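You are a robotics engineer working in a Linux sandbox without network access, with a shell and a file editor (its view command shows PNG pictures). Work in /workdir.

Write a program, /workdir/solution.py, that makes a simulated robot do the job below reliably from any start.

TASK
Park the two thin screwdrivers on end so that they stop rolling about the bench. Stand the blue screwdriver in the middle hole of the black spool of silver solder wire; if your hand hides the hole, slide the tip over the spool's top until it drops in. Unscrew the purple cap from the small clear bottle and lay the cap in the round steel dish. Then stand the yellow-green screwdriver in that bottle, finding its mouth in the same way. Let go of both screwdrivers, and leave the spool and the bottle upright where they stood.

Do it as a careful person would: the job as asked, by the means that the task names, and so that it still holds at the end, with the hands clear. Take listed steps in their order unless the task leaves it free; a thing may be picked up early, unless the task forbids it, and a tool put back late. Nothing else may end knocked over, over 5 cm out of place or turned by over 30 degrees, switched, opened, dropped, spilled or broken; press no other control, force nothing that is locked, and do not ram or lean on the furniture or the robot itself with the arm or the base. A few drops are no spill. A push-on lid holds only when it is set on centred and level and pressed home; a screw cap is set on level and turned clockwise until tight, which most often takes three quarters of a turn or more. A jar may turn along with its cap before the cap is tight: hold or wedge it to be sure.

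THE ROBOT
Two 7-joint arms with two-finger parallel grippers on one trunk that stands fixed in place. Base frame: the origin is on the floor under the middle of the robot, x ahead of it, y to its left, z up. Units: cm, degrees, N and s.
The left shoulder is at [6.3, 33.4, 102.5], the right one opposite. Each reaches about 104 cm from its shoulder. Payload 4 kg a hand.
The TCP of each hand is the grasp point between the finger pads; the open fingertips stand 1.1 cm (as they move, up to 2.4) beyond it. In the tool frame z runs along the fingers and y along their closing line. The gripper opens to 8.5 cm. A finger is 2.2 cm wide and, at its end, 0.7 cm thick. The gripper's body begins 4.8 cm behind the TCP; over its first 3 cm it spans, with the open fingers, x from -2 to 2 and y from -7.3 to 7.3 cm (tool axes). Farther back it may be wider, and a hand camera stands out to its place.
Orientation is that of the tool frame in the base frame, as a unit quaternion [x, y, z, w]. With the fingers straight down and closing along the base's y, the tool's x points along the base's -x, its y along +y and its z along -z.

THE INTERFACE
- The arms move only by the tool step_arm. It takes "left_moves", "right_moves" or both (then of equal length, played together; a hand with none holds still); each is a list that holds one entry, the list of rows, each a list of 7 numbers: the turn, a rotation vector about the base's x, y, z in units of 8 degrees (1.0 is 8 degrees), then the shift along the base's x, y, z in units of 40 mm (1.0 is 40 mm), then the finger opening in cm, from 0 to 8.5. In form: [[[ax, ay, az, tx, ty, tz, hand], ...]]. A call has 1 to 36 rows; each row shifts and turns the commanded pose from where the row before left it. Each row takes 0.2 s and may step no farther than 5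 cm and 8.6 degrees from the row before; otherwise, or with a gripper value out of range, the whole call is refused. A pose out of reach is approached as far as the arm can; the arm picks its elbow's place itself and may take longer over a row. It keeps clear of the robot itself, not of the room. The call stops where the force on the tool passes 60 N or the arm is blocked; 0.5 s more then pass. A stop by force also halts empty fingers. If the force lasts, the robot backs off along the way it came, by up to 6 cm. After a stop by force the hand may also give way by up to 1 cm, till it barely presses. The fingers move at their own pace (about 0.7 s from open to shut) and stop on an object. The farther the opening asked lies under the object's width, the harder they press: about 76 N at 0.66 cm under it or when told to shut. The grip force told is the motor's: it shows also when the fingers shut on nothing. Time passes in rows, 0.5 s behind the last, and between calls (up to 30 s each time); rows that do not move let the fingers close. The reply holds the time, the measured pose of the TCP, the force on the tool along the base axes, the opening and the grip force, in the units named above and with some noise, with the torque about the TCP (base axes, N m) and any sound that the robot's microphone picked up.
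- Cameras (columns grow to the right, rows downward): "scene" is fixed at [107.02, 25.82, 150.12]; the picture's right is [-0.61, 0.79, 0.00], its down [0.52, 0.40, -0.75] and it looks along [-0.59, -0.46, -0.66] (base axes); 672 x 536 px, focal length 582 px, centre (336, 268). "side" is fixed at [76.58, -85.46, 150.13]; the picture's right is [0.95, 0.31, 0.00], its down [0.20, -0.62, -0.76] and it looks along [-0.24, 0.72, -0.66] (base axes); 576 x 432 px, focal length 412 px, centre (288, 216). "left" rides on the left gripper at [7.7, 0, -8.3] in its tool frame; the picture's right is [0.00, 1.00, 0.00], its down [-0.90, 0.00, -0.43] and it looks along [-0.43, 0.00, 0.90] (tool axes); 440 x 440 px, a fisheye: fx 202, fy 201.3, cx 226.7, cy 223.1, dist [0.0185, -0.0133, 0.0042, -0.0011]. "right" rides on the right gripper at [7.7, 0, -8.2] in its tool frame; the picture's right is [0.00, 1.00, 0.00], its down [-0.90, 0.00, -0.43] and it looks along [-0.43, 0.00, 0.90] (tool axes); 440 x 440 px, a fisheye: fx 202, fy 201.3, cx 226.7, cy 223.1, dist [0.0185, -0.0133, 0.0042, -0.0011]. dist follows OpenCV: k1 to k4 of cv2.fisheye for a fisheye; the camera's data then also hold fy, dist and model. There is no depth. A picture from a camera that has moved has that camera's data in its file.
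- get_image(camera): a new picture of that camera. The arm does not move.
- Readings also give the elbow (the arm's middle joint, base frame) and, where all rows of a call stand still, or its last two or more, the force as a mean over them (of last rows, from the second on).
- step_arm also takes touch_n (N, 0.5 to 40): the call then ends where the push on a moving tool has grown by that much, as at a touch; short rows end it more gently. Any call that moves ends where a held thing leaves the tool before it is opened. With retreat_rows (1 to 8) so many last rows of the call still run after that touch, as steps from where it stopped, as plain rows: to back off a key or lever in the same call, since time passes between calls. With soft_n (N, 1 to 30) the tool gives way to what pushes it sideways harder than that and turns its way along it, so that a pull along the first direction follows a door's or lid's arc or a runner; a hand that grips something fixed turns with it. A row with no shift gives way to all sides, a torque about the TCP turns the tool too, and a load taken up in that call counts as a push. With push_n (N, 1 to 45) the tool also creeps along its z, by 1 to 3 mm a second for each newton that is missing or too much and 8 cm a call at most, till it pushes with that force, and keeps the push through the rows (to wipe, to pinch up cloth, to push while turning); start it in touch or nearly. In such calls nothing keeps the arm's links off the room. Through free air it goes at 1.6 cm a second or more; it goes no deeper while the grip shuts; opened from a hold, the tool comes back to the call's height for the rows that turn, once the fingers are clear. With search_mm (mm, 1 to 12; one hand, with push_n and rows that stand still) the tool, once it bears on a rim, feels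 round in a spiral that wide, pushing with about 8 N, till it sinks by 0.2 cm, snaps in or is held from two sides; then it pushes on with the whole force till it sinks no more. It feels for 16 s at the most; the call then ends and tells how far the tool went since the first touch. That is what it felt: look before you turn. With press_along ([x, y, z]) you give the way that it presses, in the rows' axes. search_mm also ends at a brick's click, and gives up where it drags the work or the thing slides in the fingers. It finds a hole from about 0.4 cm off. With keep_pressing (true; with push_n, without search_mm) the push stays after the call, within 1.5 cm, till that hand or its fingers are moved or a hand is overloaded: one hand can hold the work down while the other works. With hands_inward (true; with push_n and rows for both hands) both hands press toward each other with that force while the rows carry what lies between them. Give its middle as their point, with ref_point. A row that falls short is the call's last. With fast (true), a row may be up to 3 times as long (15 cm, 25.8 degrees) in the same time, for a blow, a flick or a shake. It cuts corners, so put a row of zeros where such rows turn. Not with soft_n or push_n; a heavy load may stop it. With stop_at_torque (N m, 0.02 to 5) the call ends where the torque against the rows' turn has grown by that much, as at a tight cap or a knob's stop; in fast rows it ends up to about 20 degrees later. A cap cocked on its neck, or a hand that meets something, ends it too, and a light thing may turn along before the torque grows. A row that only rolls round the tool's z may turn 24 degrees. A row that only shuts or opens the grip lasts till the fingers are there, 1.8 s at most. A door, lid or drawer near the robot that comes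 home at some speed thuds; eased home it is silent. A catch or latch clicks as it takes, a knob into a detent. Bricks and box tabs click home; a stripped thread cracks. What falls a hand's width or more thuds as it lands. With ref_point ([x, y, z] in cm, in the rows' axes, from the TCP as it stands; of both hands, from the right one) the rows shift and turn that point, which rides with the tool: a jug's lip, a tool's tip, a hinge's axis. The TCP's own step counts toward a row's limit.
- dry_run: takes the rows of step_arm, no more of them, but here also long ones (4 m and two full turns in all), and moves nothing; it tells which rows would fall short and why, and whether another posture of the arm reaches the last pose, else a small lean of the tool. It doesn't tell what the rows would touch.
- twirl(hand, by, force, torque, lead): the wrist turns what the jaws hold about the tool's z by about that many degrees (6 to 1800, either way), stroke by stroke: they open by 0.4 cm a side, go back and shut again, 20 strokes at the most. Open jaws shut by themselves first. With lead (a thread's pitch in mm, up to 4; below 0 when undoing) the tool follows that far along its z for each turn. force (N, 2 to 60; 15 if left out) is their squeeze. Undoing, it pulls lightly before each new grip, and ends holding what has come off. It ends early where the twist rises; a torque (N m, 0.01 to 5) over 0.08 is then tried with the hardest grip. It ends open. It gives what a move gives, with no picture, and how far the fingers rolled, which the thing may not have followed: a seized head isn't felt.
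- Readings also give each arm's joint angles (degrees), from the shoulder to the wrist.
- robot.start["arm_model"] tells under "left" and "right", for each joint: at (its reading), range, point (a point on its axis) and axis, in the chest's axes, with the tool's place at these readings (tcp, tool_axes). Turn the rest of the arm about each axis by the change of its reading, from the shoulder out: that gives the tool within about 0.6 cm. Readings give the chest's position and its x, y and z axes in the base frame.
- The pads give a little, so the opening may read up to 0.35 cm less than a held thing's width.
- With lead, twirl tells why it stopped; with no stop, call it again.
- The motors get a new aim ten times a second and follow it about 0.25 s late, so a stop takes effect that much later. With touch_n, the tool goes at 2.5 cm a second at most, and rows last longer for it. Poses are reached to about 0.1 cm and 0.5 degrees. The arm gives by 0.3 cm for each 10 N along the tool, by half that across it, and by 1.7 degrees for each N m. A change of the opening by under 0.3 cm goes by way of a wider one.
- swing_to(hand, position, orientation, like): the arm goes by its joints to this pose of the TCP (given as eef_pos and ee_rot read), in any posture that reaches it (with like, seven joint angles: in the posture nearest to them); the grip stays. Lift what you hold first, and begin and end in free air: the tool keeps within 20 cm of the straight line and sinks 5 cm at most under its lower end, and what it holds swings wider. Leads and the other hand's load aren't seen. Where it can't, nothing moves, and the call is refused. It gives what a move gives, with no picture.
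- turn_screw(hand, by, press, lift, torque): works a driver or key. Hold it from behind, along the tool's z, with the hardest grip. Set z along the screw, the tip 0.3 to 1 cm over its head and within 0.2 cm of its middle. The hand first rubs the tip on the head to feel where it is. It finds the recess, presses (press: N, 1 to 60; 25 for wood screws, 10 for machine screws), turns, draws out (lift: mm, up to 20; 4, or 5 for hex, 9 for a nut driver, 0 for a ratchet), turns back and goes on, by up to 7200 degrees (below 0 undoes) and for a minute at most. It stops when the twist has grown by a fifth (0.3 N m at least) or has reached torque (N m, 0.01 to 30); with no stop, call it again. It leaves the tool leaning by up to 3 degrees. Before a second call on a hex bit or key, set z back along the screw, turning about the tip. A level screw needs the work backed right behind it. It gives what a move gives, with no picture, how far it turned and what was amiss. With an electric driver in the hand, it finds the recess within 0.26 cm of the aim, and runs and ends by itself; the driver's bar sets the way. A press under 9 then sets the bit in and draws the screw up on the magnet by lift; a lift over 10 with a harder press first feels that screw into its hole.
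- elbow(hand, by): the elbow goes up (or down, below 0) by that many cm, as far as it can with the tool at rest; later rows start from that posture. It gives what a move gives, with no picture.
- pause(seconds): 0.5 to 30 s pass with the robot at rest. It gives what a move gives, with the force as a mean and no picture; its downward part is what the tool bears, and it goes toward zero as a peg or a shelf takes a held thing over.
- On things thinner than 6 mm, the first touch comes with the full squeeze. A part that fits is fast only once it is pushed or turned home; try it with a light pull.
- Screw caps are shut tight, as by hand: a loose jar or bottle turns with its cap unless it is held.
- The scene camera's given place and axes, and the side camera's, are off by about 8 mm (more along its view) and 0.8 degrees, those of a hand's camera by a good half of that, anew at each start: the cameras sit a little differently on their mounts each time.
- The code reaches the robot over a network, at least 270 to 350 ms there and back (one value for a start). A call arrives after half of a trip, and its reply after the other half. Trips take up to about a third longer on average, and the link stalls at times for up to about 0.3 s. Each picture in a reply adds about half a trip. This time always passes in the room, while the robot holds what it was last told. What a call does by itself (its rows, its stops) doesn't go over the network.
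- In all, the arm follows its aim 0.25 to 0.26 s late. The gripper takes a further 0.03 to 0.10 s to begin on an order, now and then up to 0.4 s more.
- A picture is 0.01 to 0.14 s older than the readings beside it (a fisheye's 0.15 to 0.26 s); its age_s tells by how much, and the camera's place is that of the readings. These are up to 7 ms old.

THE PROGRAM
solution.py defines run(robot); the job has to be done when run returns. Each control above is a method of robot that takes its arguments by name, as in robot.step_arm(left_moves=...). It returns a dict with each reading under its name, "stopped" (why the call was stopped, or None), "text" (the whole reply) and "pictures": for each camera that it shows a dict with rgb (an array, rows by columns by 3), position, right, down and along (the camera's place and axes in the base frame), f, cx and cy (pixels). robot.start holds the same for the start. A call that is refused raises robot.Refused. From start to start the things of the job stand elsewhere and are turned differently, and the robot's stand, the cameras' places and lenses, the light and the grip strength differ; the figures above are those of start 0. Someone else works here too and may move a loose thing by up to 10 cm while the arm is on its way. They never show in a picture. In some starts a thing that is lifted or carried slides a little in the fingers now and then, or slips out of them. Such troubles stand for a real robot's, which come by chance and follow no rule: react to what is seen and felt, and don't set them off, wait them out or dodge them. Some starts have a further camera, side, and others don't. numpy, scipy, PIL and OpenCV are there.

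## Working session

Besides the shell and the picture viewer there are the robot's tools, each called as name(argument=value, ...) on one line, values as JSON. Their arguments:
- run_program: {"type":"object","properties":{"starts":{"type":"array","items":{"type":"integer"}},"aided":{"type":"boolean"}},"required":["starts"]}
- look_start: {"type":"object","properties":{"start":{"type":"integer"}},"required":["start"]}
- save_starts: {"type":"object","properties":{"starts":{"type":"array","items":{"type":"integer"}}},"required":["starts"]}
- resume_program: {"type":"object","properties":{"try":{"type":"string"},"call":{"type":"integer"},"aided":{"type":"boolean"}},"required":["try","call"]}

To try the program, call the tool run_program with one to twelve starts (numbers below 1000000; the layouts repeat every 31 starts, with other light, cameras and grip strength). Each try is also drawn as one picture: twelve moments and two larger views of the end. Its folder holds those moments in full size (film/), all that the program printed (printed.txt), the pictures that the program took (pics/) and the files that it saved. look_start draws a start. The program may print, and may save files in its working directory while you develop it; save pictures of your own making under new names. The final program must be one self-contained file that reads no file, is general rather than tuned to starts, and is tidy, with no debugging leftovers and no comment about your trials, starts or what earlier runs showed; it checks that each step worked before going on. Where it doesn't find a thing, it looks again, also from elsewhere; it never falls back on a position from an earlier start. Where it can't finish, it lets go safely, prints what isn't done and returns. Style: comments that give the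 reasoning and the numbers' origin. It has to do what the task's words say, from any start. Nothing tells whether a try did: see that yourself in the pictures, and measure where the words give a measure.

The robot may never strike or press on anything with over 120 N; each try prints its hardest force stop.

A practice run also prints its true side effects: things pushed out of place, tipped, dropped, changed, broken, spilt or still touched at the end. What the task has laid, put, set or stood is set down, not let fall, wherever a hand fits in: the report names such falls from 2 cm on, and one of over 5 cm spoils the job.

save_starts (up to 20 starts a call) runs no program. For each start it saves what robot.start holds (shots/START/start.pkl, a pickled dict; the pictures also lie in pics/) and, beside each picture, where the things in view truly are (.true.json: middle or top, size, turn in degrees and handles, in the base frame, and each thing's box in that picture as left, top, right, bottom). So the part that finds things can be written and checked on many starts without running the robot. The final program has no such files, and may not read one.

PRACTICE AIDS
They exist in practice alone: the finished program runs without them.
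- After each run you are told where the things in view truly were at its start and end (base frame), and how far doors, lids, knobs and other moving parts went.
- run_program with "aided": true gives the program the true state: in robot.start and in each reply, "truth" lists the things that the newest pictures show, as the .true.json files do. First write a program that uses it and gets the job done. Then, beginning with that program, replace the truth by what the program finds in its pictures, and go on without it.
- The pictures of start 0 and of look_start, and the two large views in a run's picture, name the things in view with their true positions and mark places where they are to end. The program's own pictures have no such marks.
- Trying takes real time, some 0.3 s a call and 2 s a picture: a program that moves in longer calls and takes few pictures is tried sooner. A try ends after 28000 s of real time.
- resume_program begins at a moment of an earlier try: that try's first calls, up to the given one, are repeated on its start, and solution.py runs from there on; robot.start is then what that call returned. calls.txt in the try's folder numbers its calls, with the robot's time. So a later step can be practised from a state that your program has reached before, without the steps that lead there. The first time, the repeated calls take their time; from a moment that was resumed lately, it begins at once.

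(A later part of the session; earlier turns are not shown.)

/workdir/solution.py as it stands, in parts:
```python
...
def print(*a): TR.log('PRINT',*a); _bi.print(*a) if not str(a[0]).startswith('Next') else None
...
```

```bash
cd /workdir && sed -n 251,700p src/70_job.py
```

```text
        """Bring the open hand over a thing; returns the grasp's pose as a last look from there corrects it."""
        body, scene, hand = self.body, self.scene, grasp.hand
        planned = scene.things[name]
        body.grip(hand, gap)
        if not scene.approach(hand, body.arms[hand].drawn_in(grasp.pose.shifted(PICK_RISE * UP)), [grasp.pose], name):
            raise Setback(f"there is no way to the {label(name)}")
        seen = scene.things[name]
        if not isinstance(seen, Rod):
            return grasp.pose.shifted(seen - planned)
        turn = tilt_of(seen) @ rot_z(heading(seen.axis) - heading(planned.axis)) @ tilt_of(planned).T
        return grasp.pose.swung(turn, planned.butt).shifted(seen.butt - planned.butt)

    def seize(self, name, hand, widths, gap):
        """Shut the fingers on a thing. Unless they stop between these widths, open them to `gap` and draw back."""
        body = self.body
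        if not widths[0] < body.grip(hand, 0) < widths[1]:
            body.grip(hand, gap)
            body.shift(hand, PICK_RISE * UP)
            raise Setback(f"the fingers missed the {label(name)}")
        del self.scene.things[name]

    def touch_down(self, hand, spot):
        """Lower the load, slowly on the last stretch, until it meets the ground at about this pose."""
        body = self.body
        if not body.follow(hand, spot.shifted(0.8 * UP), 0.3, touch=2.5):
            body.follow(hand, spot.shifted(-1.0 * UP), 0.08, touch=2.5)
        body.shift(hand, 0.12 * UP)

    def lay_down(self, hand, spots, opening):
        """Set the load down at the first of these poses that can be reached, or else on open bench near by."""
        body, scene, arm = self.body, self.scene, self.body.arms[hand]
        spots = spots + plan_putting_by(arm, scene.room(), scene.bench, body.aim[hand], body.load[hand])[:15:3]
        try:
            spot = next(spot for spot in spots if scene.go(hand, arm.drawn_in(spot.shifted(3.0 * UP)), [spot]))
        except (StopIteration, Bump):  # then the safest is to feel straight down
            spot = Pose(at_height(body.pose(hand).p, scene.bench.z + 1.5), body.pose(hand).r)
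        self.touch_down(hand, spot)
        laid_at = body.pose(hand)
        body.grip(hand, body.gap(hand) + 0.5)
        body.grip(hand, opening)
        body.shift(hand, PICK_RISE * UP)
        return laid_at

    # ---- screwdrivers

    def stand(self, driver):
        """Stand a lying screwdriver in its holder, or first lay it where a hand can do that."""
        scene, arms = self.scene, self.body.arms
        room, rod, foot = scene.room(driver), scene.things[driver], scene.things[driver.holder]
        favour = plan_lean(arms, room) if driver is BLUE else None
        grasp, spot = plan_direct(arms, room, driver, rod, foot, favour), None

        def relay(room):
            is_free = scene.bench.bare_spots(scene.look(*HANDS), driver, rod)
            return plan_relay(arms, room, driver, rod, foot, favour, is_free) or (grasp, None)

        if grasp is None or grasp.score < POOR_PLAN:
            grasp, spot = relay(room)
        points = rod_points(driver, rod) - scene.things["dish"]
        on_bench = points[:, 2].max() < 1.5 and norm(points).min() > DISH_FLOOR_RADIUS
        under_rim = norm(points).min() < DISH_RADIUS  # lifting it from there would tip the dish
        if on_bench and (grasp is None or under_rim) and self.drag_free(driver):
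            return
        if grasp is None:
            grasp, spot = relay(room.without("cap").squeezed())
        if grasp is None:
            raise Setback(f"no hand can get at the {driver.name}")
        picked_at = self.pick(driver, grasp)
        try:
            self.body.shift(grasp.hand, 3.0 * UP, 0.7)
            if spot is None:
                self.insert(driver, grasp.hand, grasp.rod, favour)
        finally:
            if self.body.load[grasp.hand] is not None:
                laid_at = self.lay_down(grasp.hand, [picked_at] if spot is None else [spot, picked_at], PICK_GAP)
                scene.things[driver] = rod_in_room(laid_at, grasp.rod)

    def straddle(self, driver, grasp, gap):
        """Bring the open fingers down to the bench on either side of a lying screwdriver."""
        body, hand = self.body, grasp.hand
        pose = self.reach_for(driver, grasp, gap)
        body.creep(hand, joined([pose.shifted(2.5 * UP), pose.shifted(0.6 * UP)]))
        # The handle is too thin to trust the heights: feel for the bench, then ease off it.
        body.follow(hand, pose.shifted(-0.6 * UP), 0.07, touch=2.5)
        if body.aim[hand].p[2] > pose.p[2] + 0.3:
            body.shift(hand, PICK_RISE * UP)
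            raise Setback(f"the fingers came down on something beside the {driver.name}")
        body.follow(hand, Pose(at_height(pose.p, body.aim[hand].p[2] + 0.1), pose.r), 0.1)
        body.grip(hand, 2 * driver.radius + 0.6)

    def pick(self, driver, grasp):
        """Pinch a lying screwdriver by its handle; returns the pose that it was taken at."""
        self.straddle(driver, grasp, PICK_GAP)
        self.seize(driver, grasp.hand, 2 * driver.radius + np.array([-0.35, 0.35]), PICK_GAP)
        self.body.load[grasp.hand] = rod_balls(driver, grasp.rod)
        return self.body.aim[grasp.hand]

    def drag_free(self, driver):
        """Draw a hemmed-in screwdriver over the bench into the open. Tells whether there was a way."""
        body, scene = self.body, self.scene
        plan = plan_drag(body.arms, scene.room(driver), scene.bench, driver, scene.things[driver])
        if plan is None:
            return False
        grasp, way = plan
        self.straddle(driver, grasp, DRAG_GAP)
        try:
            body.grip(grasp.hand, 0)
            body.shift(grasp.hand, way + 0.1 * UP, 0.5, touch=4.0)
        finally:
            body.grip(grasp.hand, DRAG_GAP)
            body.shift(grasp.hand, PICK_RISE * UP)
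        scene.things[driver] = scene.things[driver]._replace(butt=scene.things[driver].butt + way)
        return True

    def insert(self, driver, hand, held, favour):
        """Carry a held screwdriver to its holder, lower it until it stands, and let go."""
        body, scene = self.body, self.scene
        if driver.holder == "bottle":
            self.upend(driver, hand, held)
        pinch = held.butt + driver.grip_at * held.axis
        stance, misses = None, 0
        for _ in range(8):
            if stance is None:
                before, assumed = scene.things[driver.holder], held
                stance = self.take_stance(driver, hand, held, favour)
            held = self.measure(driver, hand, pinch, held.axis)
            if held is None:
                raise Setback(f"the {driver.name} and the {driver.holder} can't both be made out")
            foot = scene.things[driver.holder]
            if norm(foot - before) > MOVED or angle_between(held.axis, assumed.axis) > 3.5:
                stance = None
                continue
            poses = standing_poses(driver, held, foot, stance)
            if tip_height(driver, rod_in_room(poses.down, held), foot) > 1.8:
                raise Setback(f"the {driver.name} is held too low to be set down")
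            body.follow(hand, body.arms[hand].drawn_in(poses.hover), 0.5, 2.0)
            try:
                if self.lower(driver, hand, poses, feel_about=misses > 0):
                    # It may have turned in the fingers, or the holder may have been moved: look before letting go.
                    rod = rod_in_room(body.pose(hand), self.measure(driver, hand, pinch, held.axis) or held)
                    if passes_hole(driver, rod, scene.things[driver.holder]):
                        self.let_go(driver, hand, held, poses)
                        return
            finally:
                if body.load[hand] is not None:
                    out = meet_height(body.aim[hand].p, poses.hover.p - poses.down.p, poses.hover.p[2])
                    body.shift(hand, out - body.aim[hand].p, 0.7)
            misses += 1
        raise Setback(f"the {driver.name} does not go into the {driver.holder}")

    def upend(self, driver, hand, held):
        """Turn a screwdriver upright close over the bench, if there is room for that."""
        body, scene = self.body, self.scene
        arm, room, foot, start = body.arms[hand], scene.room(), scene.things[driver.holder], body.aim[hand]
        for stance in plan_standing(arm, room, driver, held, foot, start, None)[:1]:
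            hover = standing_poses(driver, held, foot, stance).hover
            for pose in plan_upending(arm, room, scene.bench, driver, held, start, hover)[:20:4]:
                if body.travel(hand, pose, room, scene.bench):
                    return

    def take_stance(self, driver, hand, held, favour):
        """Hold the screwdriver over its hole, with the other hand's camera watching from the side."""
        body, scene = self.body, self.scene
        foot = scene.things[driver.holder]
        stances = plan_standing(body.arms[hand], scene.room(), driver, held, foot, body.aim[hand], favour)
        for stance in stances[:30:2]:
            hover, *onward = standing_poses(driver, held, foot, stance)
            if scene.go(hand, hover, onward):
                hole = middle_of(driver.holder, foot)
                scene.watch(OTHER[hand], [hole, hole + (HOVER + 5.5) * UP], onward, hover.r[:, 1])
                return stance
        raise Setback(f"the {driver.name} can't be turned upright as it is held")

    def measure(self, driver, hand, pinch, axis):
        """Find the holder anew, and the screwdriver in the hand: its rod in tool axes, or None.

        The fingers hide the tip from their own camera, so that is left to the other cameras.
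        """
        own, *others = self.scene.look(hand, OTHER[hand])
        score, held = find_held(driver, others, self.body.pose(hand), pinch, axis)
        # The fingers tell that it is there, so a lower score will do.
        if not self.scene.recognise(driver.holder, [own, *others]) or score < 0.7 * FOUND:
            return None
        self.body.load[hand] = rod_balls(driver, held)
        return held

    def lower(self, driver, hand, poses, feel_about):
        """Lower the tip into the hole as far as it goes. Tells whether that was all the way."""
        body, down = self.body, poses.down
        way = unit(down.p - poses.hover.p)
        beyond = min(0.9, finger_room(driver, down, self.scene.things[driver.holder]))

        def sink(goal):
            if not body.follow(hand, goal.shifted(-1.0 * way), 0.25, touch=2.0):
                body.follow(hand, goal.shifted(beyond * way), 0.07, touch=2.0)
            return body.aim[hand].p[2] - down.p[2] < SPOOL_HEIGHT / 2  # nearer to the floor than to any top

        if sink(down):
            return True
        on_top = abs(poses.hover.p[2] - body.aim[hand].p[2] - HOVER) < 0.9
        offset = self.slide_in(hand, HOLDER_BORE[driver.holder]) if feel_about and on_top else None
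        return offset is not None and sink(down.shifted(offset))

    def slide_in(self, hand, bore):
        """Slide the tip over a holder's top in widening rings; returns where it drops in, from where it began."""
        body = self.body
        start = body.aim[hand].shifted(0.15 * UP)  # eased off, so that the light holder isn't dragged along
        for offset in np.vstack([0.9 * bore * CIRCLE[::4], 1.8 * bore * CIRCLE[::2]]):
            body.follow(hand, start.shifted(offset), 0.3)
            if not body.follow(hand, start.shifted(offset - 0.7 * UP), 0.1, touch=1.5):
                return offset
            body.follow(hand, start.shifted(offset), 0.3)
        return None

    def let_go(self, driver, hand, held, poses):
        """Release a screwdriver that stands in its holder, and draw back."""
        body, scene = self.body, self.scene
        body.follow(hand, poses.rest.shifted(body.aim[hand].p - poses.down.p + 0.08 * UP), 0.2, 1.5)
        body.grip(hand, 2 * driver.radius + 0.45)
        scene.record(driver, rod_in_room(body.pose(hand), held), True)
        body.grip(hand, 2.2)
        body.grip(hand, LET_GO_GAP)
        body.shift(hand, poses.away.p - poses.rest.p, 0.7)
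        scene.recognise(driver, scene.look(*HANDS))

    # ---- the bottle and its cap

    def right_bottle(self):
        """Stand the bottle up again where it stood."""
        body, scene = self.body, self.scene
        foot = scene.things.pop("bottle")
        try:
            plan = plan_righting(body.arms, scene.room("fallen bottle"), scene.things["fallen bottle"], foot)
            if plan is None:
                raise Setback("no hand can stand the bottle up")
            grasp, stand = plan
            hand, pose = grasp.hand, self.reach_for("fallen bottle", grasp, FALLEN_GAP)
            body.creep(hand, joined([pose.shifted(3.8 * UP), pose]))
            body.grip(hand, 2 * BOTTLE_RADIUS + 0.6)
            self.seize("fallen bottle", hand, 2 * BOTTLE_RADIUS + np.array([-0.5, 0.5]), FALLEN_GAP)
            body.load[hand] = bottle_balls(grasp.rod)
            body.shift(hand, 3.0 * UP, 0.7)
            self.lay_down(hand, [stand, pose], HOLD_GAP)
        finally:
            scene.things["bottle"] = foot

    def uncap(self):
        """Hold the bottle, unscrew its cap and lay that in the dish."""
        body, scene = self.body, self.scene
        plan = self.reach_for_bottle()
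        holder, turner = plan.holder, plan.turner
        outside = body.aim[holder]
        scene.busy.add(holder)
        try:
            # The bottle is too light to be felt, so the hand closes in by sight.
            for back in (HOLD_BACK / 2, 0):
                body.creep(holder, bottle_grip(scene.things["bottle"], *plan.hold).backed(back))
                scene.refresh(scene.look(holder), "bottle")
            body.grip(holder, 2 * BOTTLE_RADIUS + 0.6)
            if abs(body.grip(holder, 2 * BOTTLE_RADIUS - 1.3) - 2 * BOTTLE_RADIUS) > 0.5:
                raise Setback("the fingers missed the bottle")
            cap = self.unscrew(plan)
        finally:
            scene.busy.clear()
            body.grip(holder, body.gap(holder) + 0.7)
            body.grip(holder, HOLD_GAP)
            body.follow(holder, outside, 1.0)
        self.lay_in_dish(turner, cap)

    def reach_for_bottle(self):
        """Bring one hand up to the bottle, by a plan that the other hand can follow as well."""
        body, scene = self.body, self.scene
        foot = scene.things["bottle"]
        tried = set()
        for plan in plan_uncapping(body.arms, scene.room("bottle"), foot, scene.things["dish"]):
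            if len(tried) < 8 and (plan.holder, plan.hold) not in tried:
                tried.add((plan.holder, plan.hold))
                hold = bottle_grip(foot, *plan.hold)
                body.grip(plan.holder, HOLD_GAP)
                if scene.approach(plan.holder, hold.backed(HOLD_BACK), [hold], "bottle"):
                    return plan
        raise Setback("the two hands can't get at the bottle together")

    def unscrew(self, plan):
        """Turn the cap anticlockwise, stroke by stroke, until it lifts off; returns its middle in tool axes."""
        body, scene, hand = self.body, self.scene, plan.turner
        turns = np.arange(0.0, plan.stroke + 1, 5)

        def grips(middle):
            return cap_grip(middle, plan.first + turns, plan.lean, plan.spin)

        def cap_middle():
            return scene.things["bottle"] + (CAP_TOP - CAP_HEIGHT / 2) * UP

        body.grip(hand, CAP_GAP)
        stroke = grips(cap_middle())
        above = body.arms[hand].drawn_in(stroke.pick(0).shifted(CAP_RISE * UP))
        if not scene.approach(hand, above, [stroke.pick(k) for k in range(0, len(turns), 2)], "bottle"):
            raise Setback("there is no way to the cap")
        middle = cap_middle()
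        body.follow(hand, grips(middle).pick(0).shifted(2.4 * UP), 1.0)
        body.creep(hand, grips(middle).pick(0))
        try:
            for _ in range(int(900 / plan.stroke)):  # such caps take less than two turns
                body.grip(hand, 2 * CAP_RADIUS - 1.1)
                if abs(body.gap(hand) - 2 * CAP_RADIUS) > 0.5:
                    raise Setback("the fingers missed the cap")
                start = body.aim[hand]
                body.follow(hand, grips(middle).shifted(np.outer(THREAD_LEAD * turns / 360, UP)), 1.0, 6.0)
                if self.lifts_off(hand):
                    cap = (middle - start.p) @ start.r
                    body.grip(hand, 0)
                    body.load[hand] = np.array([[*cap, CAP_RADIUS + 0.1]])
                    scene.capped = False
                    return cap
                middle = middle + (body.aim[hand].p - start.p) * UP
                body.grip(hand, CAP_LET_GO)
                body.follow(hand, grips(middle).pick(slice(None, None, -1)))
            raise Setback("the cap does not come off")
        finally:
            if body.load[hand] is None:
                body.grip(hand, CAP_GAP)
            body.shift(hand, (above.p[2] - body.aim[hand].p[2]) * UP, 0.5)

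    def lifts_off(self, hand):
        """Pull lightly on the cap. While the thread holds, both arms give: by 1 cm for 3 N when stretched out."""
        body = self.body
        start = body.aim[hand]
        for rise in (0.3, 0.6, 0.9, 1.3, 1.8, 2.4):
            body.follow(hand, start.shifted(rise * UP), 0.15)
            if body.force(hand)[2] < -3.0:
                # Going back changes the force by up to 8 N; if by more, the cap has jumped a turn and stays up.
                body.follow(hand, start, 0.3, touch=11.0)
                return False
        return True

    def fetch_cap(self):
        """Pick up the loose cap and lay it in the dish. If it has only fallen in, that is worth one try."""
        body, scene = self.body, self.scene
        self.cap_laid = self.cap_in_dish()
        grasp = plan_cap_pick(body.arms, scene.room("cap"), scene.things["cap"], scene.things["dish"])
        if grasp is None:
            raise Setback("no hand can get at the cap")
        hand, pose = grasp.hand, self.reach_for("cap", grasp, CAP_GAP)
        cap = (scene.things["cap"] + CAP_HEIGHT / 2 * UP - pose.p) @ pose.r
        if self.cap_in_dish():
            pose = pose.shifted(DISH_FLOOR * UP)
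        body.creep(hand, joined([body.arms[hand].drawn_in(pose.shifted(3.8 * UP)), pose]))
        self.seize("cap", hand, (CAP_HEIGHT - 0.5, 2 * CAP_RADIUS + 0.6), CAP_GAP)  # it may lie on its side
        body.load[hand] = np.array([[*cap, CAP_RADIUS + 0.1]])
        body.shift(hand, 3.0 * UP, 0.7)
        self.lay_in_dish(hand, cap)

    def lay_in_dish(self, hand, cap):
        """Set a held cap down on the dish's floor; `cap` is its middle in tool axes."""
        body, scene = self.body, self.scene
        other = OTHER[hand]
        body.travel(other, body.park_pose(other), scene.room())
        for _ in range(4):
            dish = scene.things["dish"]
            spots = [spot for _, spot in plan_dish(body.arms[hand], scene.room(), body.aim[hand], cap, dish)[:40:4]]
            spot = next((spot for spot in spots if scene.go(hand, spot.shifted(OVER_DISH * UP), [spot])), None)
            if not scene.recognise("dish", scene.look(*HANDS)):
                scene.watch(other, [middle_of("dish", dish)])
            elif spot is not None and norm(scene.things["dish"] - dish) < 1.0:
                if self.set_cap_down(hand, cap, spot.shifted(scene.things["dish"] - dish)):
                    return
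        raise Setback("there is no way into the dish")

    def set_cap_down(self, hand, cap, spot):
        """Lower the cap till it touches, and let go if that is on the dish's floor. Tells whether it was."""
        body, scene = self.body, self.scene
        try:
            self.touch_down(hand, spot.shifted(DISH_FLOOR * UP))
            scene.recognise("dish", scene.look(*HANDS))
            off = body.aim[hand].point(cap) - scene.things["dish"]
            if norm(off[:2]) > DISH_FLOOR_RADIUS - CAP_RADIUS or off[2] > CAP_HEIGHT / 2 + DISH_FLOOR + 1.5:
                return False
            scene.things["cap"] = at_height(body.aim[hand].point(cap), scene.bench.z)
            body.grip(hand, CAP_LET_GO)
            self.cap_laid = True
            return True
        finally:
            body.follow(hand, body.arms[hand].drawn_in(spot.shifted(OVER_DISH * UP)), 1.0)

    # ---- the whole

    def cap_in_dish(self):
        things = self.scene.things
        return "cap" in things and "dish" in things and norm(things["cap"] - things["dish"]) < DISH_FLOOR_RADIUS

    def open_steps(self):
        """What is still to do as things were last seen, in the task's order: (in words, how)."""
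        scene = self.scene
        steps = [("fallen bottle" not in scene.things, "stand the fallen bottle up again", self.right_bottle),
                 (BLUE in scene.standing, f"stand the {BLUE.name} in the spool", lambda: self.stand(BLUE)),
                 (not scene.capped, "unscrew the cap", self.uncap),
                 (self.cap_laid and self.cap_in_dish(), "lay the cap in the dish", self.fetch_cap),
                 (GREEN in scene.standing, f"stand the {GREEN.name} in the bottle", lambda: self.stand(GREEN))]
        return [(words, action) for done, words, action in steps if not done]

    def empty_hands(self):
        for hand in HANDS:
            if self.body.load[hand] is not None:
                self.lay_down(hand, [], self.body.gap(hand) + 1.5)

    def work(self):
        """Survey the bench and do the first open step, until none is left. The survey is each step's check."""
        scene = self.scene
        tries, setbacks = Counter(), Counter()
        while max(tries.values(), default=0) < 30 and max(setbacks.values(), default=0) < 10:
            tries[len(self.open_steps())] += 1
            try:
                if scene.bench is None:
                    scene.get_ready()
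                self.empty_hands()
                scene.survey()
                if not self.open_steps():
                    return
                words, action = self.open_steps()[0]
                print(f"Next: {words}.")
                action()
                scene.whim = 0.0
            except MISHAPS as setback:
                print(f"Setback: {setback}.")
                # The more often the same thing has gone wrong, the more the next plan may differ.
                scene.whim = 1.5 * min(setbacks[str(setback)], 3)
                setbacks[str(setback)] += 3 if isinstance(setback, Missing) else 1

    def finish(self):
        """Leave the hands empty and clear, and tell what is not done."""
        try:
            if self.scene.bench is not None:
                self.empty_hands()
                self.scene.park()
        except MISHAPS as setback:
            print(f"The hands may not be clear: {setback}.")
        undone = "; ".join(words for words, _ in self.open_steps())
        print(f"Not done: {undone}." if undone else "Done: both screwdrivers stand and the cap lies in the dish.")


def run(robot):
    job = Job(robot)
    job.work()
    job.finish()
```

```bash
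cd /workdir && cat src/*.py > solution.py && cp solution.py backup/final_b.py && python3 -c "import ast;ast.parse(open('solution.py').read())" && awk 'length>120' solution.py | wc -l && grep -n "truth\|open(\|pickle\|TODO\|debug" solution.py; python3 -m pyflakes solution.py 2>&1 | head; ls runs | sed 's/.*start//' | sort -n | uniq | tr '\n' ' '; python3 - <<'E'
import ast,re,collections
s=open('/workdir/solution.py').read()
t=ast.parse(s)
names=set()
for n in ast.walk(t):
    if isinstance(n,(ast.FunctionDef,ast.ClassDef)): names.add(n.name)
for n in t.body:
    if isinstance(n,ast.Assign):
        for x in ast.walk(n.targets[0]):
            if isinstance(x,ast.Name): names.add(x.id)
print([n for n in names if len(re.findall(r'\b'+n+r'\b',s))<2])
E
```

```text
0
python3.13: No module named pyflakes
0 1 2 3 4 5 7 20 21 22 23 24 25 26 27 28 29 30 31 32 33 34 35 36 37 38 39 40 41 42 43 44 45 46 47 48 49 50 51 52 53 54 55 56 57 58 59 60 61 62 63 64 65 66 67 68 69 70 71 72 73 74 75 76 77 78 79 80 81 93 94 95 96 97 98 99 100 101 102 103 104 105 106 107 108 109 110 111 112 124 125 126 127 128 129 130 131 132 133 134 135 136 137 138 139 140 141 142 143 155 156 157 158 159 160 161 162 163 164 165 166 167 168 169 170 171 172 173 174 186 187 188 189 190 191 192 193 194 195 196 197 198 199 200 201 202 203 204 []
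```

run_program(starts=[310,311,312,313,314,315,316,317,318,319,320,321])

```text
start 310: the program ran to its end; ended at 515 s after 341 calls; force stops 0; side effects: none; picture: runs/032_start310/film.png
truly, at the start (base frame, cm): blue screwdriver middle [69.8, 5.7, 78.5], turned 100.0 degrees; solder spool middle [67.5, -9.9, 79.4], turned -40.0 degrees; small clear bottle middle [55.7, -22.7, 83.6], turned -36.0 degrees; steel parts dish middle [64.4, -40.9, 80.1], turned 57.0 degrees; green screwdriver middle [72.2, -24.1, 78.4], turned -128.0 degrees; lid middle [55.7, -22.7, 88.6], turned -36.0 degrees
truly, at the end (base frame, cm): blue screwdriver middle [68.3, -8.6, 83.1], turned -20.0 degrees; solder spool middle [67.5, -9.9, 79.4], turned -40.0 degrees; small clear bottle middle [55.5, -22.7, 83.6], turned -36.0 degrees; steel parts dish middle [64.4, -40.9, 80.1], turned 57.0 degrees; green screwdriver middle [55.1, -22.7, 85.1], turned -129.0 degrees; lid middle [64.5, -40.7, 79.3], turned -51.0 degrees; charging cable middle [88.6, 30.6, 78.2]
truly, parts that move: charger switch turns from -9 (shut) to 9 (open) degrees: -9 at the start, -9 to -9 on the way, -9 at the end
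Next: stand the blue screwdriver in the spool.
Setback: the blue screwdriver has moved.
Next: stand the blue screwdriver in the spool.
Next: unscrew the cap.
Next: stand the yellow-green screwdriver in the bottle.
Done: both screwdrivers stand and the cap lies in the dish.

start 311: the program ran to its end; ended at 701 s after 472 calls; force stops 0; side effects: none; picture: runs/032_start311/film.png
truly, at the start (base frame, cm): blue screwdriver middle [67.4, -21.1, 78.5], turned 8.0 degrees; solder spool middle [82.2, -10.6, 79.4], turned 6.0 degrees; small clear bottle middle [81.6, -25.1, 83.6], turned 0.0 degrees; steel parts dish middle [82.5, -46.9, 80.1], turned -42.0 degrees; green screwdriver middle [71.6, -7.9, 78.4], turned 148.0 degrees
truly, at the end (base frame, cm): blue screwdriver middle [81.5, -9.2, 83.2], turned -14.0 degrees; solder spool middle [82.2, -10.5, 79.4], turned 6.0 degrees; small clear bottle middle [81.8, -25.2, 83.6], turned 5.0 degrees; steel parts dish middle [82.5, -46.9, 80.1], turned -42.0 degrees; green screwdriver middle [82.3, -25.4, 85.1], turned 160.0 degrees; lid middle [83.0, -46.4, 79.3], turned -87.0 degrees
truly, parts that move: charger switch turns from -9 (shut) to 9 (open) degrees: -9 at the start, -9 to -9 on the way, -9 at the end; heater knob turns from 0 (shut) to 120 (open) degrees: 0 at the start, 0 to 0 on the way, 0 at the end
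Next: stand the blue screwdriver in the spool.
Next: unscrew the cap.
Next: stand the yellow-green screwdriver in the bottle.
Setback: the right hand has lost what it held.
Next: stand the yellow-green screwdriver in the bottle.
Setback: the right hand has lost what it held.
Next: stand the yellow-green screwdriver in the bottle.
Setback: the right hand has lost what it held.
Next: stand the yellow-green screwdriver in the bottle.
Done: both screwdrivers stand and the cap lies in the dish.

start 312: the program ran to its end; ended at 633 s after 416 calls; force stops 0; side effects: none; picture: runs/032_start312/film.png
truly, at the start (base frame, cm): blue screwdriver middle [79.2, -4.7, 78.5], turned -50.0 degrees; solder spool middle [71.7, 18.9, 79.4], turned 28.0 degrees; small clear bottle middle [73.5, -19.5, 83.6], turned 180.0 degrees; steel parts dish middle [67.9, -39.3, 80.1], turned -23.0 degrees; green screwdriver middle [61.8, 0.4, 78.4], turned 83.0 degrees
truly, at the end (base frame, cm): blue screwdriver middle [70.1, 17.5, 83.3], turned -44.0 degrees; solder spool middle [71.7, 18.9, 79.4], turned 29.0 degrees; small clear bottle middle [73.5, -19.8, 83.6], turned 179.0 degrees; steel parts dish middle [67.9, -39.3, 80.1], turned -23.0 degrees; green screwdriver middle [73.4, -20.2, 85.1], turned -28.0 degrees; lid middle [68.0, -39.5, 79.3], turned 166.0 degrees; charging cable middle [93.6, 25.6, 78.2]
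truly, parts that move: charger switch turns from -9 (shut) to 9 (open) degrees: -9 at the start, -9 to -9 on the way, -9 at the end; top bench drawer unit drawer slides from 0 (shut) to 273 (open) mm: 0 at the start, 0 to 0 on the way, 0 at the end
Next: stand the blue screwdriver in the spool.
Setback: the fingers missed the blue screwdriver.
Next: stand the blue screwdriver in the spool.
Next: stand the blue screwdriver in the spool.
Next: unscrew the cap.
Next: stand the yellow-green screwdriver in the bottle.
Done: both screwdrivers stand and the cap lies in the dish.

start 313: the program ran to its end; ended at 507 s after 337 calls; force stops 0; side effects: none; picture: runs/032_start313/film.png
truly, at the start (base frame, cm): blue screwdriver middle [69.3, -10.7, 78.5], turned -25.0 degrees; solder spool middle [81.8, 28.6, 79.4], turned 100.0 degrees; small clear bottle middle [81.6, -20.0, 83.6], turned -94.0 degrees; steel parts dish middle [79.0, -48.7, 80.1], turned -21.0 degrees; green screwdriver middle [71.8, 6.3, 78.4], turned -43.0 degrees
truly, at the end (base frame, cm): blue screwdriver middle [83.1, 27.9, 83.1], turned -29.0 degrees; solder spool middle [81.8, 28.6, 79.4], turned 100.0 degrees; small clear bottle middle [81.4, -20.1, 83.6], turned -94.0 degrees; steel parts dish middle [79.0, -48.7, 80.1], turned -21.0 degrees; green screwdriver middle [81.0, -20.4, 85.1], turned -88.0 degrees; lid middle [79.3, -48.9, 79.3], turned -164.0 degrees
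truly, parts that move: charger switch turns from -9 (shut) to 9 (open) degrees: -9 at the start, -9 to -9 on the way, -9 at the end
Next: stand the blue screwdriver in the spool.
Next: unscrew the cap.
Next: stand the yellow-green screwdriver in the bottle.
Setback: the yellow-green screwdriver has moved.
Next: stand the yellow-green screwdriver in the bottle.
Done: both screwdrivers stand and the cap lies in the dish.

start 314: the program ran to its end; ended at 506 s after 317 calls; force stops 0; side effects: none; picture: runs/032_start314/film.png
truly, at the start (base frame, cm): blue screwdriver middle [57.2, -23.3, 78.5], turned -60.0 degrees; solder spool middle [62.6, -1.5, 79.4], turned 49.0 degrees; small clear bottle middle [72.0, -28.4, 83.6], turned 78.0 degrees; steel parts dish middle [68.2, -41.5, 80.1], turned -94.0 degrees; green screwdriver middle [69.7, -18.2, 78.4], turned -60.0 degrees; lid middle [72.0, -28.4, 88.6], turned 78.0 degrees
truly, at the end (base frame, cm): blue screwdriver middle [61.9, -0.2, 83.2], turned 28.0 degrees; solder spool middle [62.6, -1.5, 79.4], turned 49.0 degrees; small clear bottle middle [71.9, -28.5, 83.6], turned 79.0 degrees; steel parts dish middle [68.2, -41.5, 80.1], turned -94.0 degrees; green screwdriver middle [71.8, -29.0, 85.1], turned -30.0 degrees; lid middle [68.1, -41.4, 79.3], turned 23.0 degrees; charging cable middle [88.6, 30.6, 78.2]; usb plug middle [84.6, 66.5, 110.0], turned 108.0 degrees
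truly, parts that move: charger switch turns from -9 (shut) to 9 (open) degrees: -9 at the start, -9 to -9 on the way, -9 at the end; top bench drawer unit drawer slides from 0 (shut) to 273 (open) mm: 0 at the start, 0 to 0 on the way, 0 at the end; heater knob turns from 0 (shut) to 120 (open) degrees: 0 at the start, 0 to 0 on the way, 0 at the end
Next: stand the blue screwdriver in the spool.
Next: unscrew the cap.
Next: stand the yellow-green screwdriver in the bottle.
Done: both screwdrivers stand and the cap lies in the dish.

start 315: the program ran to its end; ended at 773 s after 498 calls; force stops 0; side effects: none; picture: runs/032_start315/film.png
truly, at the start (base frame, cm): blue screwdriver middle [75.3, 12.3, 78.5], turned 95.0 degrees; solder spool middle [74.8, -10.5, 79.4], turned -11.0 degrees; small clear bottle middle [81.7, -19.6, 83.6], turned 77.0 degrees; steel parts dish middle [68.6, -35.4, 80.1], turned 132.0 degrees; green screwdriver middle [77.7, -4.0, 78.4], turned -76.0 degrees
truly, at the end (base frame, cm): blue screwdriver middle [73.7, -9.6, 83.2], turned -7.0 degrees; solder spool middle [74.8, -10.5, 79.4], turned -11.0 degrees; small clear bottle middle [81.8, -19.7, 83.6], turned 77.0 degrees; steel parts dish middle [68.6, -35.4, 80.1], turned 132.0 degrees; green screwdriver middle [81.4, -19.6, 85.1], turned -89.0 degrees; lid middle [68.6, -35.4, 79.3], turned -2.0 degrees; charging cable middle [93.6, 30.6, 78.2]
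truly, parts that move: charger switch turns from -9 (shut) to 9 (open) degrees: -9 at the start, -9 to -9 on the way, -9 at the end; top bench drawer unit drawer slides from 0 (shut) to 273 (open) mm: 0 at the start, 0 to 0 on the way, 0 at the end
Next: stand the blue screwdriver in the spool.
Next: unscrew the cap.
Next: stand the yellow-green screwdriver in the bottle.
Setback: the right hand has lost what it held.
Next: stand the yellow-green screwdriver in the bottle.
Setback: the right hand has lost what it held.
Next: stand the yellow-green screwdriver in the bottle.
Next: stand the yellow-green screwdriver in the bottle.
Done: both screwdrivers stand and the cap lies in the dish.

start 316: the program ran to its end; ended at 487 s after 307 calls; force stops 0; side effects: none; picture: runs/032_start316/film.png
truly, at the start (base frame, cm): blue screwdriver middle [73.0, -9.2, 78.5], turned -151.0 degrees; solder spool middle [61.5, 7.6, 79.4], turned -89.0 degrees; small clear bottle middle [70.4, -21.7, 83.6], turned 129.0 degrees; steel parts dish middle [71.2, -50.7, 80.1], turned 93.0 degrees; green screwdriver middle [72.1, 2.8, 78.4], turned 119.0 degrees; lid middle [70.4, -21.7, 88.6], turned 129.0 degrees
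truly, at the end (base frame, cm): blue screwdriver middle [62.0, 9.0, 83.2], turned -112.0 degrees; solder spool middle [61.5, 7.6, 79.4], turned -89.0 degrees; small clear bottle middle [70.4, -21.7, 83.6], turned 129.0 degrees; steel parts dish middle [71.2, -50.7, 80.1], turned 93.0 degrees; green screwdriver middle [70.4, -21.3, 85.1], turned 180.0 degrees; lid middle [71.4, -50.5, 79.3], turned 95.0 degrees; usb plug middle [84.6, 56.5, 110.0], turned 108.0 degrees; earbud middle [86.7, 55.3, 112.1], turned 130.0 degrees; charging cable middle [88.6, 20.6, 78.2]; neckband pod middle [88.0, 61.5, 105.9], turned 141.0 degrees; usb plug middle [92.7, 58.4, 106.6], turned 129.0 degrees
truly, parts that move: charger switch turns from -9 (shut) to 9 (open) degrees: -9 at the start, -9 to -9 on the way, -9 at the end
Next: stand the blue screwdriver in the spool.
Next: unscrew the cap.
Next: stand the yellow-green screwdriver in the bottle.
Done: both screwdrivers stand and the cap lies in the dish.

start 317: the program ran to its end; ended at 684 s after 458 calls; force stops 0; side effects: none; picture: runs/032_start317/film.png
truly, at the start (base frame, cm): blue screwdriver middle [73.4, 6.6, 78.5], turned 47.0 degrees; solder spool middle [67.8, 28.9, 79.4], turned -71.0 degrees; small clear bottle middle [55.8, -7.4, 83.6], turned -30.0 degrees; steel parts dish middle [68.0, -31.4, 80.1], turned 91.0 degrees; green screwdriver middle [72.7, -4.6, 78.4], turned -38.0 degrees; lid middle [55.8, -7.4, 88.6], turned -30.0 degrees
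truly, at the end (base frame, cm): blue screwdriver middle [68.8, 30.9, 83.2], turned -43.0 degrees; solder spool middle [67.8, 28.9, 79.4], turned -71.0 degrees; small clear bottle middle [55.7, -7.5, 83.6], turned -29.0 degrees; steel parts dish middle [68.0, -31.4, 80.1], turned 91.0 degrees; green screwdriver middle [56.1, -7.8, 85.1], turned 46.0 degrees; lid middle [68.3, -31.0, 79.3], turned -55.0 degrees; usb plug middle [84.6, 56.5, 110.0], turned 108.0 degrees; earbud middle [86.7, 55.3, 112.1], turned 130.0 degrees; thick usb cable middle [84.9, 55.9, 121.7]; earphone cable middle [86.9, 55.4, 122.1]; usb plug middle [86.0, 57.1, 121.7], turned 139.0 degrees; charging cable middle [88.6, 20.6, 78.2]; neckband pod middle [88.0, 61.5, 105.9], turned 141.0 degrees; usb plug middle [92.7, 58.4, 106.6], turned 129.0 degrees
truly, parts that move: charger switch turns from -9 (shut) to 9 (open) degrees: -9 at the start, -9 to -9 on the way, -9 at the end; top bench drawer unit drawer slides from 0 (shut) to 273 (open) mm: 0 at the start, 0 to 0 on the way, 0 at the end
Next: stand the blue screwdriver in the spool.
Setback: the left hand has lost what it held.
Next: stand the blue screwdriver in the spool.
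Next: unscrew the cap.
Next: stand the yellow-green screwdriver in the bottle.
Next: stand the yellow-green screwdriver in the bottle.
Setback: the left hand has lost what it held.
Next: stand the yellow-green screwdriver in the bottle.
Done: both screwdrivers stand and the cap lies in the dish.

start 318: the program ran to its end; ended at 474 s after 304 calls; force stops 0; side effects: none; picture: runs/032_start318/film.png
truly, at the start (base frame, cm): blue screwdriver middle [54.2, -3.9, 78.5], turned -2.0 degrees; solder spool middle [58.4, 7.5, 79.4], turned 170.0 degrees; small clear bottle middle [72.4, -28.5, 83.6], turned 41.0 degrees; steel parts dish middle [72.7, -56.6, 80.1], turned 149.0 degrees; green screwdriver middle [57.8, -26.3, 78.4], turned 54.0 degrees; lid middle [72.4, -28.5, 88.6], turned 41.0 degrees
truly, at the end (base frame, cm): blue screwdriver middle [58.7, 9.0, 83.1], turned -29.0 degrees; solder spool middle [58.4, 7.5, 79.4], turned 170.0 degrees; small clear bottle middle [72.3, -28.6, 83.6], turned 41.0 degrees; steel parts dish middle [72.7, -56.6, 80.1], turned 149.0 degrees; green screwdriver middle [72.2, -28.2, 85.1], turned -160.0 degrees; usb plug middle [84.6, 56.5, 110.0], turned 108.0 degrees; lid middle [73.0, -56.9, 79.3], turned 10.0 degrees; charging cable middle [88.6, 20.6, 78.2]; neckband pod middle [88.0, 61.5, 105.9], turned 141.0 degrees; usb plug middle [92.7, 58.4, 106.6], turned 129.0 degrees
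truly, parts that move: charger switch turns from -9 (shut) to 9 (open) degrees: -9 at the start, -9 to -9 on the way, -9 at the end; heater knob turns from 0 (shut) to 120 (open) degrees: 0 at the start, 0 to 0 on the way, 0 at the end
Next: stand the blue screwdriver in the spool.
Next: unscrew the cap.
Next: stand the yellow-green screwdriver in the bottle.
Done: both screwdrivers stand and the cap lies in the dish.

start 319: the program ran to its end; ended at 551 s after 347 calls; force stops 0; side effects: none; picture: runs/032_start319/film.png
truly, at the start (base frame, cm): blue screwdriver middle [72.4, 21.1, 78.5], turned 61.0 degrees; solder spool middle [77.0, 12.6, 79.4], turned 145.0 degrees; small clear bottle middle [63.0, -29.7, 83.6], turned -177.0 degrees; steel parts dish middle [77.3, -37.0, 80.1], turned -136.0 degrees; green screwdriver middle [76.4, -10.0, 78.4], turned -55.0 degrees; lid middle [63.0, -29.7, 88.6], turned -177.0 degrees; usb plug middle [89.6, 61.5, 110.0], turned 108.0 degrees
truly, at the end (base frame, cm): blue screwdriver middle [77.1, 14.1, 83.2], turned -52.0 degrees; solder spool middle [77.0, 12.6, 79.4], turned 145.0 degrees; small clear bottle middle [62.9, -29.8, 83.6], turned -177.0 degrees; steel parts dish middle [77.3, -37.0, 80.1], turned -136.0 degrees; green screwdriver middle [62.4, -29.7, 85.1], turned -100.0 degrees; lid middle [77.5, -36.7, 79.3], turned 93.0 degrees; charging cable middle [93.6, 25.6, 78.2]
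truly, parts that move: top bench drawer unit drawer slides from 0 (shut) to 273 (open) mm: 0 at the start, 0 to 0 on the way, 0 at the end; charger switch turns from -9 (shut) to 9 (open) degrees: -9 at the start, -9 to -9 on the way, -9 at the end
Next: stand the blue screwdriver in the spool.
Next: unscrew the cap.
Next: stand the yellow-green screwdriver in the bottle.
Next: stand the yellow-green screwdriver in the bottle.
Done: both screwdrivers stand and the cap lies in the dish.

start 320: the program ran to its end; ended at 507 s after 325 calls; force stops 0; side effects: none; picture: runs/032_start320/film.png
truly, at the start (base frame, cm): blue screwdriver middle [65.5, 11.1, 78.5], turned 28.0 degrees; solder spool middle [80.0, 5.9, 79.4], turned 168.0 degrees; small clear bottle middle [66.5, -21.6, 83.6], turned 45.0 degrees; steel parts dish middle [69.2, -35.9, 80.1], turned -91.0 degrees; green screwdriver middle [77.7, -8.7, 78.4], turned 117.0 degrees; lid middle [66.5, -21.6, 88.6], turned 45.0 degrees
truly, at the end (base frame, cm): blue screwdriver middle [79.0, 4.8, 83.2], turned -75.0 degrees; solder spool middle [80.0, 5.9, 79.4], turned 168.0 degrees; small clear bottle middle [66.6, -21.7, 83.6], turned 45.0 degrees; steel parts dish middle [69.2, -35.9, 80.1], turned -91.0 degrees; green screwdriver middle [66.3, -21.4, 85.1], turned -131.0 degrees; lid middle [69.4, -35.5, 79.3], turned 30.0 degrees; charging cable middle [93.6, 25.6, 78.2]
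truly, parts that move: charger switch turns from -9 (shut) to 9 (open) degrees: -9 at the start, -9 to -9 on the way, -9 at the end
Next: stand the blue screwdriver in the spool.
Next: unscrew the cap.
Next: stand the yellow-green screwdriver in the bottle.
Done: both screwdrivers stand and the cap lies in the dish.

start 321: the program ran to its end; ended at 635 s after 437 calls; force stops 0; side effects: none; picture: runs/032_start321/film.png
truly, at the start (base frame, cm): blue screwdriver middle [63.1, -16.0, 78.5], turned 76.0 degrees; solder spool middle [62.6, 13.9, 79.4], turned -10.0 degrees; small clear bottle middle [61.8, -38.8, 83.6], turned 24.0 degrees; steel parts dish middle [76.0, -54.7, 80.1], turned -93.0 degrees; green screwdriver middle [75.3, -25.5, 78.4], turned -100.0 degrees; lid middle [61.8, -38.8, 88.6], turned 24.0 degrees
truly, at the end (base frame, cm): blue screwdriver middle [63.9, 14.6, 83.1], turned -35.0 degrees; solder spool middle [62.6, 13.9, 79.4], turned -10.0 degrees; small clear bottle middle [62.0, -38.9, 83.6], turned 24.0 degrees; steel parts dish middle [76.0, -54.7, 80.1], turned -93.0 degrees; green screwdriver middle [61.7, -38.5, 85.1], turned -160.0 degrees; usb plug middle [84.6, 61.5, 110.0], turned 108.0 degrees; lid middle [76.1, -54.7, 79.3], turned -92.0 degrees; charging cable middle [88.6, 25.6, 78.2]
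truly, parts that move: charger switch turns from -9 (shut) to 9 (open) degrees: -9 at the start, -9 to -9 on the way, -9 at the end; heater knob turns from 0 (shut) to 120 (open) degrees: 0 at the start, 0 to 0 on the way, 0 at the end
Next: stand the blue screwdriver in the spool.
Setback: the left hand has lost what it held.
Next: stand the blue screwdriver in the spool.
Next: unscrew the cap.
Setback: the right hand has lost what it held.
Next: lay the cap in the dish.
Next: stand the yellow-green screwdriver in the bottle.
Next: stand the yellow-green screwdriver in the bottle.
Done: both screwdrivers stand and the cap lies in the dish.
```

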